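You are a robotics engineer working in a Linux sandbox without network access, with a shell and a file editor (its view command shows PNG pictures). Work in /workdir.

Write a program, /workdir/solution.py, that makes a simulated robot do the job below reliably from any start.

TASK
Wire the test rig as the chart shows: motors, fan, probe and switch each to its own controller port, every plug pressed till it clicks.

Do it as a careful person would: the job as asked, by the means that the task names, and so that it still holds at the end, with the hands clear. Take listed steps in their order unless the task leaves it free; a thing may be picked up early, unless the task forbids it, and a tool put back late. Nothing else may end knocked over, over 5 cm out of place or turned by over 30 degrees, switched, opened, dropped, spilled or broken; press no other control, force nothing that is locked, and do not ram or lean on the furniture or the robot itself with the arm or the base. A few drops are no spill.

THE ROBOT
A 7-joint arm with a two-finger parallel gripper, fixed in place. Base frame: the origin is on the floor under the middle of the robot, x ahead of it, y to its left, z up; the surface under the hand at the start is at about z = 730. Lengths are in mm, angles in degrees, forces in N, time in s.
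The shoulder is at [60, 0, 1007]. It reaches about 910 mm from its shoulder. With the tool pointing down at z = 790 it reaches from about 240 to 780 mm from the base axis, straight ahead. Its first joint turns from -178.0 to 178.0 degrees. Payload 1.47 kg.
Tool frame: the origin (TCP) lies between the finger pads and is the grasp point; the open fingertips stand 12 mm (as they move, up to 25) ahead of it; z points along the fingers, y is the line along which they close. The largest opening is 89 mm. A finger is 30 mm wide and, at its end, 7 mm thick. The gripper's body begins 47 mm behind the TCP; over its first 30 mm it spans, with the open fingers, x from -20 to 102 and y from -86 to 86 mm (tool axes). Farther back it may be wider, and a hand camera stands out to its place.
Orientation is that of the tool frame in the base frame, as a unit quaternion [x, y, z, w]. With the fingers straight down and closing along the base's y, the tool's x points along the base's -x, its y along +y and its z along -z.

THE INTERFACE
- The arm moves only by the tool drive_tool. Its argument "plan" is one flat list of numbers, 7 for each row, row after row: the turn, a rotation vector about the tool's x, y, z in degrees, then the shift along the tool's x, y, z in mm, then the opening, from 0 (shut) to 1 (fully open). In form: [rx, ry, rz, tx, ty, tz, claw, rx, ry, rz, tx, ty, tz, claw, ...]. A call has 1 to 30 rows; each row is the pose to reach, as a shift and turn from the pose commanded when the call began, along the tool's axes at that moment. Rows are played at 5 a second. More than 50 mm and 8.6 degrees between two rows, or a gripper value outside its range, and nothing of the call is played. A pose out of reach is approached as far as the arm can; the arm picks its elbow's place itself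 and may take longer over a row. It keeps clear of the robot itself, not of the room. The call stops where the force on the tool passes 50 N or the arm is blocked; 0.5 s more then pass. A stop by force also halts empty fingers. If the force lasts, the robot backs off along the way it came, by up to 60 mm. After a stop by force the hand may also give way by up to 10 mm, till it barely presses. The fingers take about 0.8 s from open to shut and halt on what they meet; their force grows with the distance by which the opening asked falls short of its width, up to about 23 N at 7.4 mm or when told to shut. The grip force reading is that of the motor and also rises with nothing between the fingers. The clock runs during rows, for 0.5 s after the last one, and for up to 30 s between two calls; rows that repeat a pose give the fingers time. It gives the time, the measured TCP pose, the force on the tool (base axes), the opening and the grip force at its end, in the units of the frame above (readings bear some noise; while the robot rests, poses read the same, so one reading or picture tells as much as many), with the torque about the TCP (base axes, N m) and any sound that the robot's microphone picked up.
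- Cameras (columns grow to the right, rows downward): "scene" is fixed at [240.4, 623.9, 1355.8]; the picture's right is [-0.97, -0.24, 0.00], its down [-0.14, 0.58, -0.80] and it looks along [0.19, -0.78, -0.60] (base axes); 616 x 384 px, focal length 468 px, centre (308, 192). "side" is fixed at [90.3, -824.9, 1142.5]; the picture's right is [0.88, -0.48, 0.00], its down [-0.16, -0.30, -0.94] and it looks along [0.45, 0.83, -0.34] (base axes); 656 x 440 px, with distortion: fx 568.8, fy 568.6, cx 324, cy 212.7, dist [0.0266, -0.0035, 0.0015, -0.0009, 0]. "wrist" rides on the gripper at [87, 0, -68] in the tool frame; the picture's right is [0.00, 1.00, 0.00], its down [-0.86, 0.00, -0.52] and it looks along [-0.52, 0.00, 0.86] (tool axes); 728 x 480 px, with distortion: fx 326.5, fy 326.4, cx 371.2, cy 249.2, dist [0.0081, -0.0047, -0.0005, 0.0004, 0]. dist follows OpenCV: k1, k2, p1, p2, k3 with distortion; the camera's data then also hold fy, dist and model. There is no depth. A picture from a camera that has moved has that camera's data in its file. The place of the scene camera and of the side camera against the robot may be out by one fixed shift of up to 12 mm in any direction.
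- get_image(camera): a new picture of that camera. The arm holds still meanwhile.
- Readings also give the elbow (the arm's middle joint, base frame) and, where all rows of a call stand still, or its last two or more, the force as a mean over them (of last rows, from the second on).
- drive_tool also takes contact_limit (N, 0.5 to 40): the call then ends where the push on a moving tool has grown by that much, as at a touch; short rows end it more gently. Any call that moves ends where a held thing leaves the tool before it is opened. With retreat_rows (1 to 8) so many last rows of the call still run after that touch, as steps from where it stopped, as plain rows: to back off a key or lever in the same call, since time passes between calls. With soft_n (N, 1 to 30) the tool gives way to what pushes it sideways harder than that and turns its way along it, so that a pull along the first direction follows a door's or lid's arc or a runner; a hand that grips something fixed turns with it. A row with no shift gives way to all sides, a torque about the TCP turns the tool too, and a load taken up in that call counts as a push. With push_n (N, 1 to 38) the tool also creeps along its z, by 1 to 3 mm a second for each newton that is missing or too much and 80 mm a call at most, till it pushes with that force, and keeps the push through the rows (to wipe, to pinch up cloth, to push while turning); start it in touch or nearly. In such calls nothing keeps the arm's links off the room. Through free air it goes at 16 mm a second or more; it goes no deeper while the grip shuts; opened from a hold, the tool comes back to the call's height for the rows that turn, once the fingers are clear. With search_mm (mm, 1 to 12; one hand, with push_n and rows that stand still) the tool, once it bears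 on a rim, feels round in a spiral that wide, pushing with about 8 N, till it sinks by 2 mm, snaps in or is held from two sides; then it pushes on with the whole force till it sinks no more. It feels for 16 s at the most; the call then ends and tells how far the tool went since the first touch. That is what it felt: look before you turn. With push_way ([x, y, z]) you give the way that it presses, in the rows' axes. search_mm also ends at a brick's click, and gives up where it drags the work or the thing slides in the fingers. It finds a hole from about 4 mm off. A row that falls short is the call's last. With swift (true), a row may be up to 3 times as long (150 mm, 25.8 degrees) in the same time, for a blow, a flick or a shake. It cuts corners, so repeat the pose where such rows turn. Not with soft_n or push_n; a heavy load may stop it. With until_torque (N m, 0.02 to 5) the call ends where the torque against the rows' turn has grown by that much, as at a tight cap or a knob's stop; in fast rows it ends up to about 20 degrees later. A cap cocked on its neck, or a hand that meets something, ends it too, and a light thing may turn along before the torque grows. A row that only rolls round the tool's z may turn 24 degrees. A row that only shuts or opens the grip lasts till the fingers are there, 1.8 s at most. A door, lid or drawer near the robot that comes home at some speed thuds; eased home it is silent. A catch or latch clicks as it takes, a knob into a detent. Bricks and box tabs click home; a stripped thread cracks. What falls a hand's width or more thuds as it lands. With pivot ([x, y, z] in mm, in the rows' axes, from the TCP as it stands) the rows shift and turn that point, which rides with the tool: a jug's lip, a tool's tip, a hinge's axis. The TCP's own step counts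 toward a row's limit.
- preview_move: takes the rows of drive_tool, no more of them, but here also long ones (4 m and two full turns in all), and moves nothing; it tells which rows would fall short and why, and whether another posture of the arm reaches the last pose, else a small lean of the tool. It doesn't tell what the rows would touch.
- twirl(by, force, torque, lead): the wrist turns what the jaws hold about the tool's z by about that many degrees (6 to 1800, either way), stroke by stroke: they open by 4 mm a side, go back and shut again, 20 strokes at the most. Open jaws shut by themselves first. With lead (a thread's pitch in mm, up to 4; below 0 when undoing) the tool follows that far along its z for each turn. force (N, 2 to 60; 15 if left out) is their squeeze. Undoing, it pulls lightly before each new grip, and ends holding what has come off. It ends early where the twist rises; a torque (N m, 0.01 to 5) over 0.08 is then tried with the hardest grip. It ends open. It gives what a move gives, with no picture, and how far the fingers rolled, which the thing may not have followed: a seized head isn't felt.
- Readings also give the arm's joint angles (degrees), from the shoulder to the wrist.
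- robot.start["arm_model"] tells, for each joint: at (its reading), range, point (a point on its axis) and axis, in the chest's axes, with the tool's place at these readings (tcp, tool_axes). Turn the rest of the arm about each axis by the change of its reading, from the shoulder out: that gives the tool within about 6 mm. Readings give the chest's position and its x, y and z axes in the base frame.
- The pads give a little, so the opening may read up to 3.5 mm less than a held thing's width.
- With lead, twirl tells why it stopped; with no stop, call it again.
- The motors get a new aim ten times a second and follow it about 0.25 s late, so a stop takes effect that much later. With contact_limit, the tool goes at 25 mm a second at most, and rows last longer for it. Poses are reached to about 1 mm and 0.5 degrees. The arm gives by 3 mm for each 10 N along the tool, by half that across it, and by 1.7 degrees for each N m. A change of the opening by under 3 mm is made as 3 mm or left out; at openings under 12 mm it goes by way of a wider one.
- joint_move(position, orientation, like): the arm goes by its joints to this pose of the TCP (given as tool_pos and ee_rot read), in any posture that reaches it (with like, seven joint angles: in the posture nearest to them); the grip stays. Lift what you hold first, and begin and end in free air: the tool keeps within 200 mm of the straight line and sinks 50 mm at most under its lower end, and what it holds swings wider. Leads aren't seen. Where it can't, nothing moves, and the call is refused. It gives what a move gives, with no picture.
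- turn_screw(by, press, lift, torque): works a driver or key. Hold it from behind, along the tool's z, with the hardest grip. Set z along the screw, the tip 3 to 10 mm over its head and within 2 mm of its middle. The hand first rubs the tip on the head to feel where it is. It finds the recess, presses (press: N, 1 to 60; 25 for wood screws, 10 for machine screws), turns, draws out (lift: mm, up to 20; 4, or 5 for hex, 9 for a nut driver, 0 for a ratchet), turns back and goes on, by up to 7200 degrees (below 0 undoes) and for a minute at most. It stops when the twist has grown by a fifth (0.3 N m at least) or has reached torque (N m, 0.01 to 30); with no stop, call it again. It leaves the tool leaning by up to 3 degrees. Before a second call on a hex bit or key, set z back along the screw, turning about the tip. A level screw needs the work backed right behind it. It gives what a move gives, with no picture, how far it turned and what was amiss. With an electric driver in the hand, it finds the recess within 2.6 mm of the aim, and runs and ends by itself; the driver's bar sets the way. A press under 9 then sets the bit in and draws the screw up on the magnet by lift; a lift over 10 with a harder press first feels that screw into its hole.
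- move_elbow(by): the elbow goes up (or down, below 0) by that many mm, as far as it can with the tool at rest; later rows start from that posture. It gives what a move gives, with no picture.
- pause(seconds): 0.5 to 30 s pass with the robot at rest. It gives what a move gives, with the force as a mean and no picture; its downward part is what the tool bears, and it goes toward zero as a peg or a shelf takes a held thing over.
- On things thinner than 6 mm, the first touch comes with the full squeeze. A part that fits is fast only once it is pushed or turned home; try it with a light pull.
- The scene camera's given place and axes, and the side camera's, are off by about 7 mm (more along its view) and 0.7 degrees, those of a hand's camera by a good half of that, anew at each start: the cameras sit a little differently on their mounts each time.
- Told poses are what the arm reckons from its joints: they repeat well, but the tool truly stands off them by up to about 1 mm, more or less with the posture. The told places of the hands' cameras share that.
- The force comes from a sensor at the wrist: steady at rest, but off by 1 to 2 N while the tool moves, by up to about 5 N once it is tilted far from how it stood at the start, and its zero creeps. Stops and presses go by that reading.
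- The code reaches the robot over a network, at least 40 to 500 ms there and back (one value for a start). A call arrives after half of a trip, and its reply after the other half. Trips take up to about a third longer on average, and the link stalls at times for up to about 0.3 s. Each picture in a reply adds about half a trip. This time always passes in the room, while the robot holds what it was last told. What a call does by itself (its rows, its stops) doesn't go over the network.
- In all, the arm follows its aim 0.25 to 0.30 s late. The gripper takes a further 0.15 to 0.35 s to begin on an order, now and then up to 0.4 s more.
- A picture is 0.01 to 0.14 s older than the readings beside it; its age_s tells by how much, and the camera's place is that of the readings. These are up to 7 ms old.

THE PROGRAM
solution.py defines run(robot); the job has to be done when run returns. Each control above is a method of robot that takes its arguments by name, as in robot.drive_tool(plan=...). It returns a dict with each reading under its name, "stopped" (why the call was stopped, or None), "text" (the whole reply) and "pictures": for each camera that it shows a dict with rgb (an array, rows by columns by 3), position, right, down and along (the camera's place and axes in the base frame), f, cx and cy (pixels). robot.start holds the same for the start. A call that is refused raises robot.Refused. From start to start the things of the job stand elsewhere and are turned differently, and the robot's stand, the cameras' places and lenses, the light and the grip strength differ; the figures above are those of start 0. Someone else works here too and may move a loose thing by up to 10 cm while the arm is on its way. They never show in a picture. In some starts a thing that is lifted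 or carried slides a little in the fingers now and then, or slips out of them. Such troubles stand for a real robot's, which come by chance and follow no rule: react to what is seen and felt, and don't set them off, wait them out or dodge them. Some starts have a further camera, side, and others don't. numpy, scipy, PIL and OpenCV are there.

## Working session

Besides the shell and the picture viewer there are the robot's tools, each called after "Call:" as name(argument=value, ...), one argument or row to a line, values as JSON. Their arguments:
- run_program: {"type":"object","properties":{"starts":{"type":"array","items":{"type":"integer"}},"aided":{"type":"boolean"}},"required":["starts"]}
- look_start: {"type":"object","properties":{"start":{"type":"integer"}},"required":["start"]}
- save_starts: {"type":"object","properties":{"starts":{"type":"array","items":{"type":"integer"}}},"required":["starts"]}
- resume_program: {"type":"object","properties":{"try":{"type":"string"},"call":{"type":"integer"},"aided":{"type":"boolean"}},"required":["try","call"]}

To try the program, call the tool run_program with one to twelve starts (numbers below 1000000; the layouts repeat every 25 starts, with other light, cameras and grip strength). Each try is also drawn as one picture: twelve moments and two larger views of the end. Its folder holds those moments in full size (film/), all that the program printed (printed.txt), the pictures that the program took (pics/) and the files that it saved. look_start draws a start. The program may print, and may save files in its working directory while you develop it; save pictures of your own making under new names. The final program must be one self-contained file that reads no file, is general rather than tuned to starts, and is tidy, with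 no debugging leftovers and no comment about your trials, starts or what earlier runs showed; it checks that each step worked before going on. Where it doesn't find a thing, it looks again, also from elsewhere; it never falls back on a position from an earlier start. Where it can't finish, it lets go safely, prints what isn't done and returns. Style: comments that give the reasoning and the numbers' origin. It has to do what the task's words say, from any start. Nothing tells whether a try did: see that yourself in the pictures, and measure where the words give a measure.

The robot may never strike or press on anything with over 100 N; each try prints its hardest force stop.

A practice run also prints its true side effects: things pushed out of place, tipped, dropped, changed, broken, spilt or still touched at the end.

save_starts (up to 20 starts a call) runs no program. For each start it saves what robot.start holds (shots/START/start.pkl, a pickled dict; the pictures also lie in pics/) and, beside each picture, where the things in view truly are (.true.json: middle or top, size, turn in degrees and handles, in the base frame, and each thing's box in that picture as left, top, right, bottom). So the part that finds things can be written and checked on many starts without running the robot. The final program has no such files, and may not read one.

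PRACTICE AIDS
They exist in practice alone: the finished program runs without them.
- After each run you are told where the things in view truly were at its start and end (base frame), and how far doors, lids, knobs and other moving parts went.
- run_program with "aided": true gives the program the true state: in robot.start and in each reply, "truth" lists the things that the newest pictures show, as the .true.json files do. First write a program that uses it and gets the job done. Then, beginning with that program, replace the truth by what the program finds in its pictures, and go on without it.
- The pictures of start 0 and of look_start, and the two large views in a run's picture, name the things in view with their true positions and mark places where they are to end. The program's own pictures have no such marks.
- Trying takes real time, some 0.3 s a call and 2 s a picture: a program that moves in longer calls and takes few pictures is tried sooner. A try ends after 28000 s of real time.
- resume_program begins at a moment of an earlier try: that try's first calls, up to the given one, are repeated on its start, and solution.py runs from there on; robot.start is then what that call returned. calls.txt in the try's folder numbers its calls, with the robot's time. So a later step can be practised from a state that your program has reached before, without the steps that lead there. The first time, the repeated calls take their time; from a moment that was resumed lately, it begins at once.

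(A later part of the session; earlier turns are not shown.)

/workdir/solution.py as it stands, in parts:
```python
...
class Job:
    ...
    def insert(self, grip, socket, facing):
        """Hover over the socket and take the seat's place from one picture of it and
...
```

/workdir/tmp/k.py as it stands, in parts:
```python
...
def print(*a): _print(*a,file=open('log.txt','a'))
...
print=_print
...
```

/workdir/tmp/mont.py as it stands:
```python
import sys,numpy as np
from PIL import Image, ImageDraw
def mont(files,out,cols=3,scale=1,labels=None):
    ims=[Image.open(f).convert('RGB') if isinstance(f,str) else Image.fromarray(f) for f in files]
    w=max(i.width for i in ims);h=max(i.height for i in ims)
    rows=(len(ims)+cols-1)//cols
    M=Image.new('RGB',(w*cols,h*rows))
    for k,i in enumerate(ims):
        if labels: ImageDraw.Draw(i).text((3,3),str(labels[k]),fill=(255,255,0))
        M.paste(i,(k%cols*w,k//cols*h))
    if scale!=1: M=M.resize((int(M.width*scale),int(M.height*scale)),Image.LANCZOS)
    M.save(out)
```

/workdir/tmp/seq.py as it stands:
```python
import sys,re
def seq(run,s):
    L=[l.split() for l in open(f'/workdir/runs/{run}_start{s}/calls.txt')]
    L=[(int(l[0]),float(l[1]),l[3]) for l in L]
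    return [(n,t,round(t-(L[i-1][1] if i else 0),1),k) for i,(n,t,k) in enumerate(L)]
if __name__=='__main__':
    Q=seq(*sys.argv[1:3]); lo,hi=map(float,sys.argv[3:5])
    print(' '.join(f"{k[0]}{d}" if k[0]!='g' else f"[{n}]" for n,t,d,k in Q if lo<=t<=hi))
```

View /workdir/runs/040_start138/film.png

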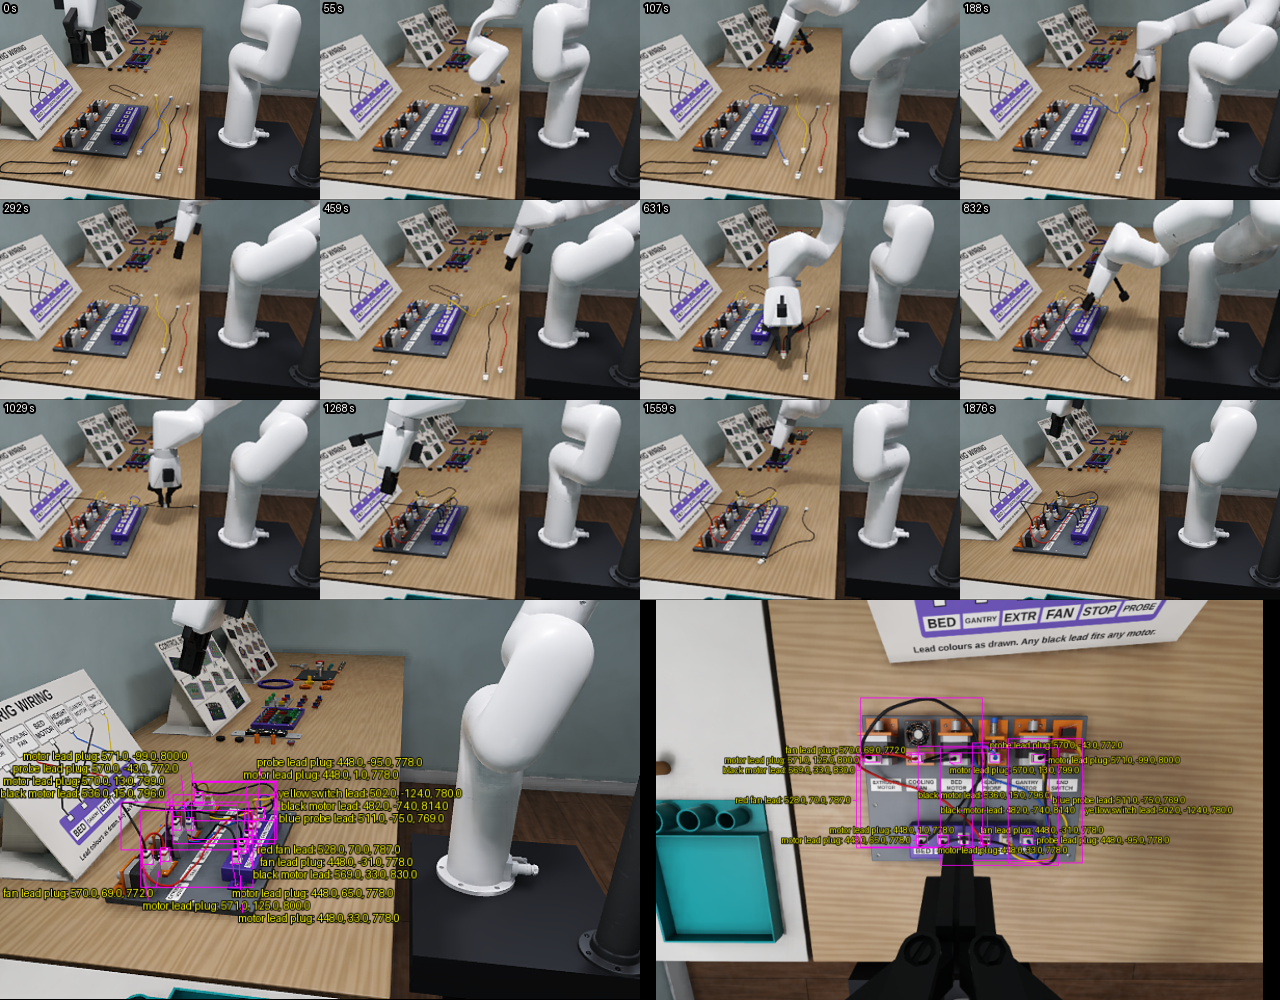

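View /workdir/runs/040_start146/film.png

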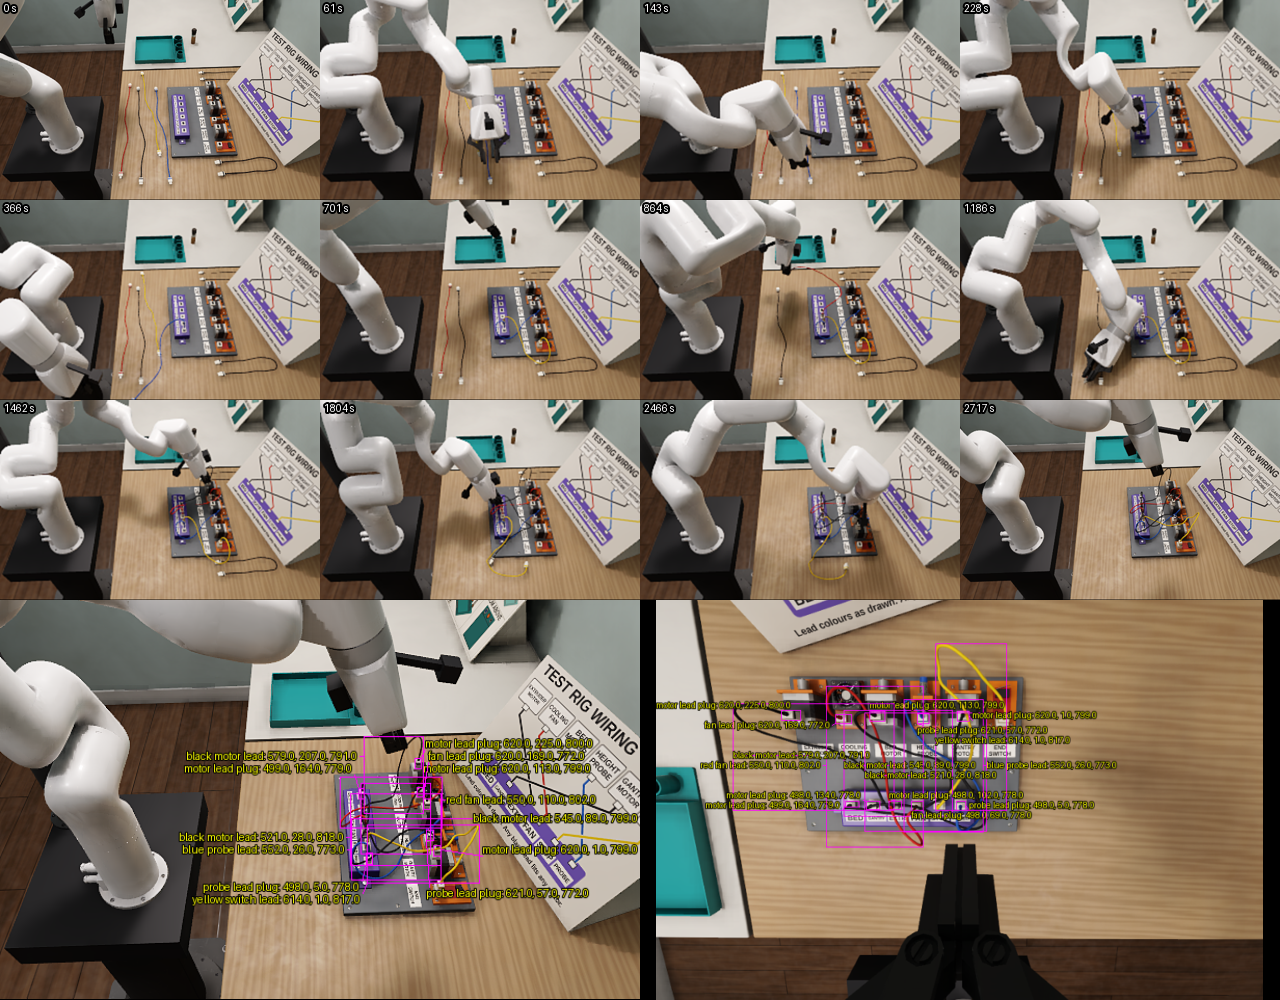

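```bash
cd /workdir; python tmp/seq.py 040 138 1230 9999 | sed -E 's/( d[01]\.[0-9]){8,}/ PRESS/g'; echo; python tmp/seq.py 040 146 0 9999 | sed -E 's/( d[01]\.[0-9]){8,}/ PRESS/g; s/ j[0-9.]+//g; s/ d[0-9.]+/./g'
```

```text
d2.0 j1.3 j1.9 j1.9 j1.2 [757] j2.5 [759] j3.3 [761] j1.5 [763] j2.4 [765] j7.6 j1.3 [768] j1.4 [770] j1.5 [772] d4.9 d4.2 d1.8 j1.2 [777] j1.2 [779] j1.4 [781] d5.2 d4.1 d2.0 j1.2 [786] j1.3 [788] j1.5 [790] d6.0 d4.2 d1.7 j1.3 [795] j1.4 [797] j1.5 [799] d5.7 d4.2 d1.8 j2.7 j1.4 [805] d2.2 d1.1 d1.2 d1.8 d1.8 j0.7 d2.0 d1.8 j0.7 d1.8 d1.8 j1.5 d1.8 d1.8 d1.3 d1.4 d1.7 [823] j2.1 [825] j3.2 [827] j1.4 [829] j2.3 [831] j7.6 j1.2 [834] j1.4 [836] j1.3 [838] d4.6 d4.1 d1.8 j1.2 [843] j1.3 [845] j1.5 [847] d5.4 d4.1 d1.8 j1.2 [852] j1.4 [854] j2.2 [856] d5.0 d4.1 d1.8 j1.3 [861] j1.4 [863] j1.6 [865] d4.2 d4.1 d1.8 j2.7 j1.2 [871] j3.9 [873] j2.2 [875] j1.9 [877] j1.4 [879] j1.5 [881] j1.8 [883] j2.2 [885] j1.3 [887] j2.2 [889] j1.7 [891] j1.5 [893] j19.2 [895] j2.2 [897] j1.5 [899] d3.8 j1.7 j1.1 [903] d2.9 d2.0 [906] d1.8 d2.6 d2.0 d4.4 d5.7 d5.6 d6.4 d6.2 d6.3 d3.5 d2.4 d1.8 d2.6 d2.0 j2.5 [922] j2.4 [924] j2.1 [926] j1.9 [928] j2.1 [930] j1.5 [932] j2.4 [934] j2.2 [936] j2.0 [938] j2.1 [940] j1.7 [942] j1.5 [944] j16.2 [946] j1.4 [948] j1.7 [950] d4.0 j2.6 [953] d2.8 d1.9 [956] d1.7 d2.8 d2.0 d4.3 d3.0 d3.0 d1.7 d1.5 d1.3 d3.4 d2.6 d1.8 d1.8 d2.0 j3.1 [972] j2.1 [974] j2.0 [976] d3.0 j2.9 [979] d2.7 d2.4 [982] d1.3 d2.1 d0.8 d2.0 [987] d1.5 j1.0 j1.5 j2.0 j1.4 j1.4 j1.4 j1.7 d2.6 d2.8 d1.1 [999] PRESS d2.7 d7.8 d1.8 j3.0 [1024] j2.0 [1026] j3.3 [1028] j1.4 [1030] j3.0 [1032] j10.1 [1034] j1.4 [1036] j1.5 [1038] d3.7 j2.0 [1041] d3.0 d1.6 [1044] d1.7 d2.6 d2.0 d2.7 d0.8 d1.6 d1.6 d1.6 d6.2 d4.2 d2.7 d2.0 d2.6 d1.9 j2.0 [1060] d2.1 [1062] j1.4 [1064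] d3.1 j3.7 [1067] d2.8 d2.4 [1070] d1.8 d1.2 d2.1 d0.8 d2.0 PRESS [1085] d1.6 j1.2 j1.7 j1.5 j1.4 j1.2 j1.8 d5.0 d1.9 d1.2 [1096] PRESS d2.2 d7.1 d2.0 j2.3 [1118] j2.0 [1120] j3.3 [1122] j1.5 [1124] j2.5 [1126] j7.4

d2.6 [3] [5] [7] [9] [11] [13] [15] [17] [19] [21] [23] [25] [27] [29]. [33].. [36].... [41]... [49] [51] [53]. [57].. [60].... [65]... [73] [75] [77]. [80].. [83].............. [99] [101] [103]. [106].. [109].... [114].... [125] PRESS... [148] [150] [152] [154] [156] [158] [160] [162]. [165].. [168].............. [184] [186] [188]. [191].. [194].... [199].... [210] PRESS... [239] [241] [243] [245] [247] [249] [251] [253]. [256].. [259].... PRESS [272].... [283] PRESS... [315] [317] [319] [321] [323] [325] [327] [329]. [333].. [336].... [341]...... [352] PRESS... [376] [378] [380] [382] [384] [386] [388] [390]..... [396].. [399].... [404].... [415] PRESS... [437] [439] [441] [443] [445] [447] [449] [451]. [455].. [458].... PRESS [471].... [482] PRESS..... [636] [638] [640]. [643].. [646].............. [662] [664] [666]. [670].. [673].... PRESS [686].... [697] PRESS... [724] [726] [728] [730] [732] [734] [736] [738]... [745].. [748].... [753].... [764] PRESS... [787] [789] [791] [793] [795] [797] [799] [801]. [804].. [807].... [812].... [823] PRESS... [889] [891] [893] [895] [897] [899] [901] [903]. [906].. [909]............. [925] [927] [929] [931] [933] [935] [937] [939]. [942].. [945].......... [958] [960] [962] [964] [966] [968] [970] [972] [974] [976] [978] [980] [982] [984] [986] [988] [990] [992] [995] [997] [999]. [1002].. [1005].... [1010]...... [1022] PRESS... [1043] [1045] [1047] [1049] [1051].. [1055] [1057] [1059] [1061] [1063] [1065] [1067] [1069] [1071] [1073] [1075] [1077] [1079] [1081] [1083]. [1086].. [1089]............... [1106] [1108] [1110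]. [1113].. [1116].... PRESS [1129].... [1140] PRESS... [1171] [1173] [1175] [1177] [1179] [1181] [1183] [1185]. [1188].. [1191].............. [1208] [1210] [1212] [1214] [1216] [1218] [1220] [1222]. [1225].. [1228]............... [1245] [1247] [1249]. [1252].. [1255].... [1260].... [1271] PRESS...... [1301] [1303] [1305] [1307] [1309] [1311] [1313] [1315]. [1318].. [1321].............. [1337] [1339] [1341]. [1344].. [1347]........... [1359].... [1370] PRESS... [1396] [1398] [1400] [1402] [1404] [1406] [1408] [1410]. [1413].. [1416]............... [1433] [1435] [1437]. [1440].. [1443]..... PRESS [1457].... [1468] PRESS........... [1494] [1496] [1498] [1500] [1502]
```

```bash
cd /workdir; python - <<'E'
import sys; sys.path.insert(0,'tmp')
from mont import mont
import glob,re,numpy as np
from PIL import Image
fs={int(re.search(r'pics/(\d+)_',f).group(1)):f for f in glob.glob('runs/040_start146/pics/*_wrist.png')}
ns=sorted(fs)
pick=[min(ns,key=lambda n:abs(n-k)) for k in (892,928,946,959,965,1497)]
print(pick)
mont([np.array(Image.open(fs[n]).convert('RGB').resize((546,360))) for n in pick],'tmp/a.png',cols=3,labels=[str(n) for n in pick])
E
cmp solution.py final_v10.py && echo "solution.py is the tested build"; grep -n -i "start [0-9]\|trial\|debug\|#dev\|open(\|pickle\|truth" solution.py | head; grep -n "^import\|^from" solution.py; sed -n 1,30p solution.py
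```

```text
[886, 953, 953, 959, 964, 1491]
solution.py is the tested build
10:import re
11:from itertools import accumulate, combinations, islice, permutations, product
13:import cv2
14:import numpy as np
15:from scipy.ndimage import gaussian_filter, label, map_coordinates
16:from scipy.optimize import least_squares
17:from scipy.spatial.distance import cdist
18:from scipy.spatial.transform import Rotation
"""Wire the test rig as its chart shows.

The hand camera finds the rig and is calibrated on it. Then, lead by lead, one plug goes
into its controller port and the other into its device: a plug is found in several views,
laid out on free bench if it cannot be gripped as it lies, picked with a leaning hand, turned
nose down, and felt into its socket. It counts as home only when its click is heard.

Lengths are in mm, angles in degrees, forces in N.
"""
import re
from itertools import accumulate, combinations, islice, permutations, product

import cv2
import numpy as np
from scipy.ndimage import gaussian_filter, label, map_coordinates
from scipy.optimize import least_squares
from scipy.spatial.distance import cdist
from scipy.spatial.transform import Rotation

# ---------------------------------------------------------------- geometry

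UP = np.array([0.0, 0.0, 1.0])


def vec(*values):
    return np.array(values, float)


def unit(v):
    return v / np.linalg.norm(v)
```

View /workdir/tmp/a.png

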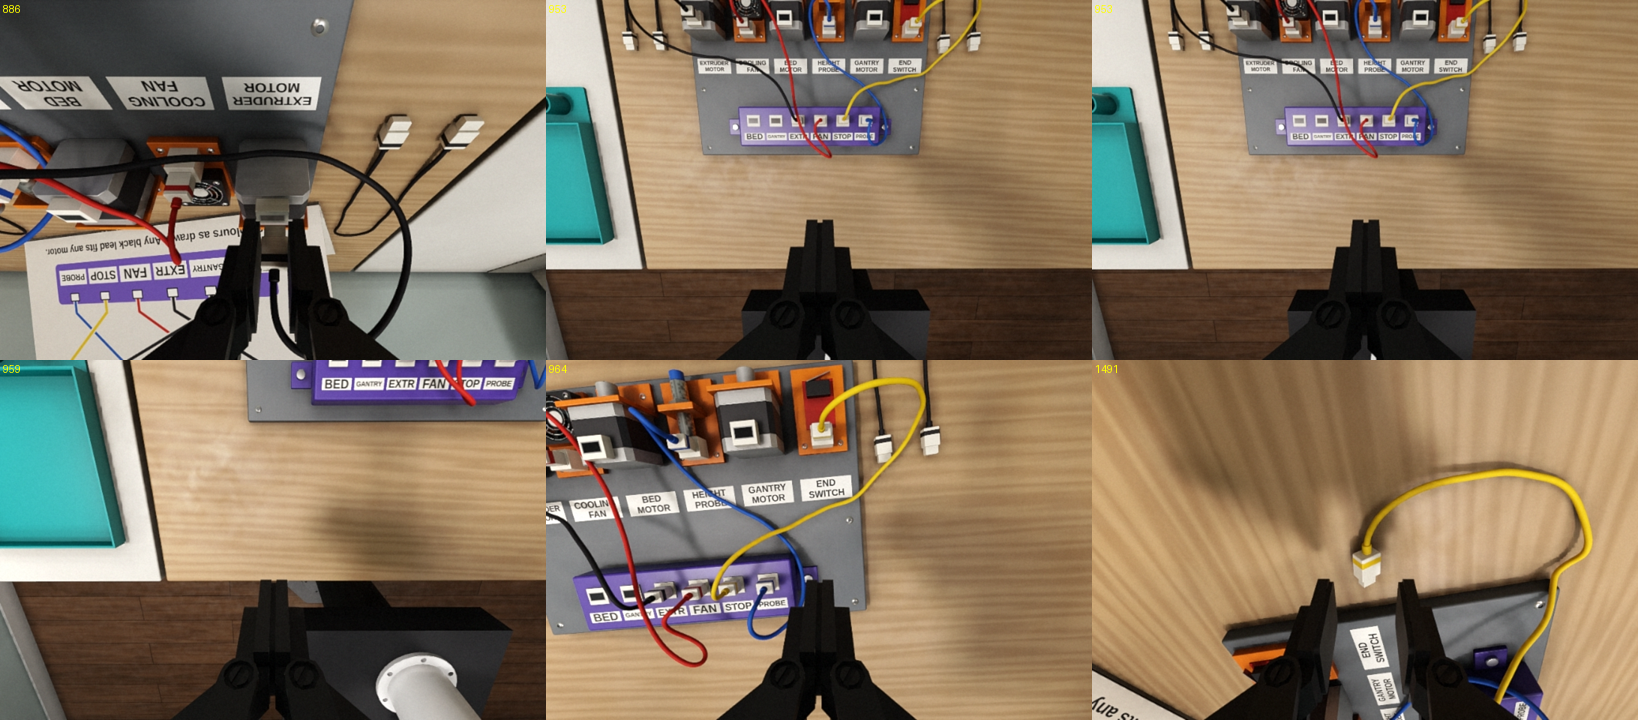

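```bash
cd /workdir; python - <<'E'
import sys; sys.path.insert(0,'tmp')
from mont import mont
import glob,re,numpy as np
from PIL import Image
fs={int(re.search(r'pics/(\d+)_',f).group(1)):f for f in glob.glob('runs/040_start146/pics/*_wrist.png')}
ns=[n for n in sorted(fs) if 964<=n<=1045][:20]
mont([np.array(Image.open(fs[n]).convert('RGB').resize((364,240))) for n in ns],'tmp/a.png',cols=5,labels=[str(n) for n in ns])
E
```

```text
(no output)
```

View /workdir/tmp/a.png

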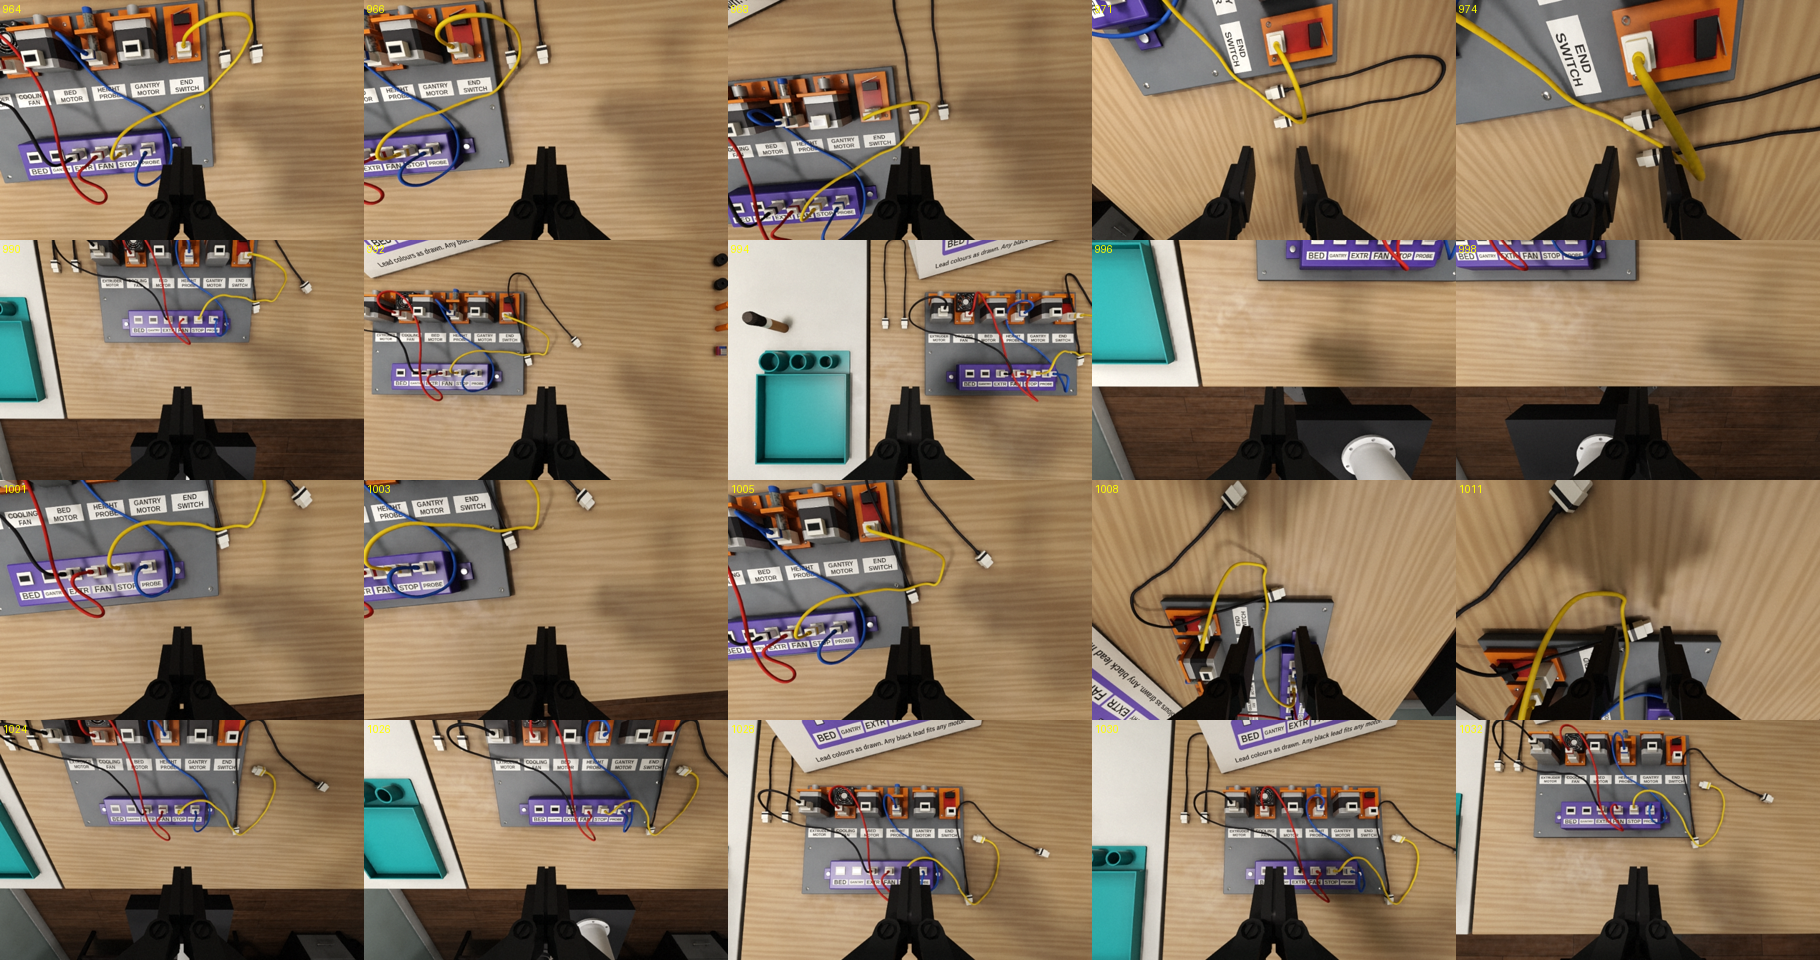

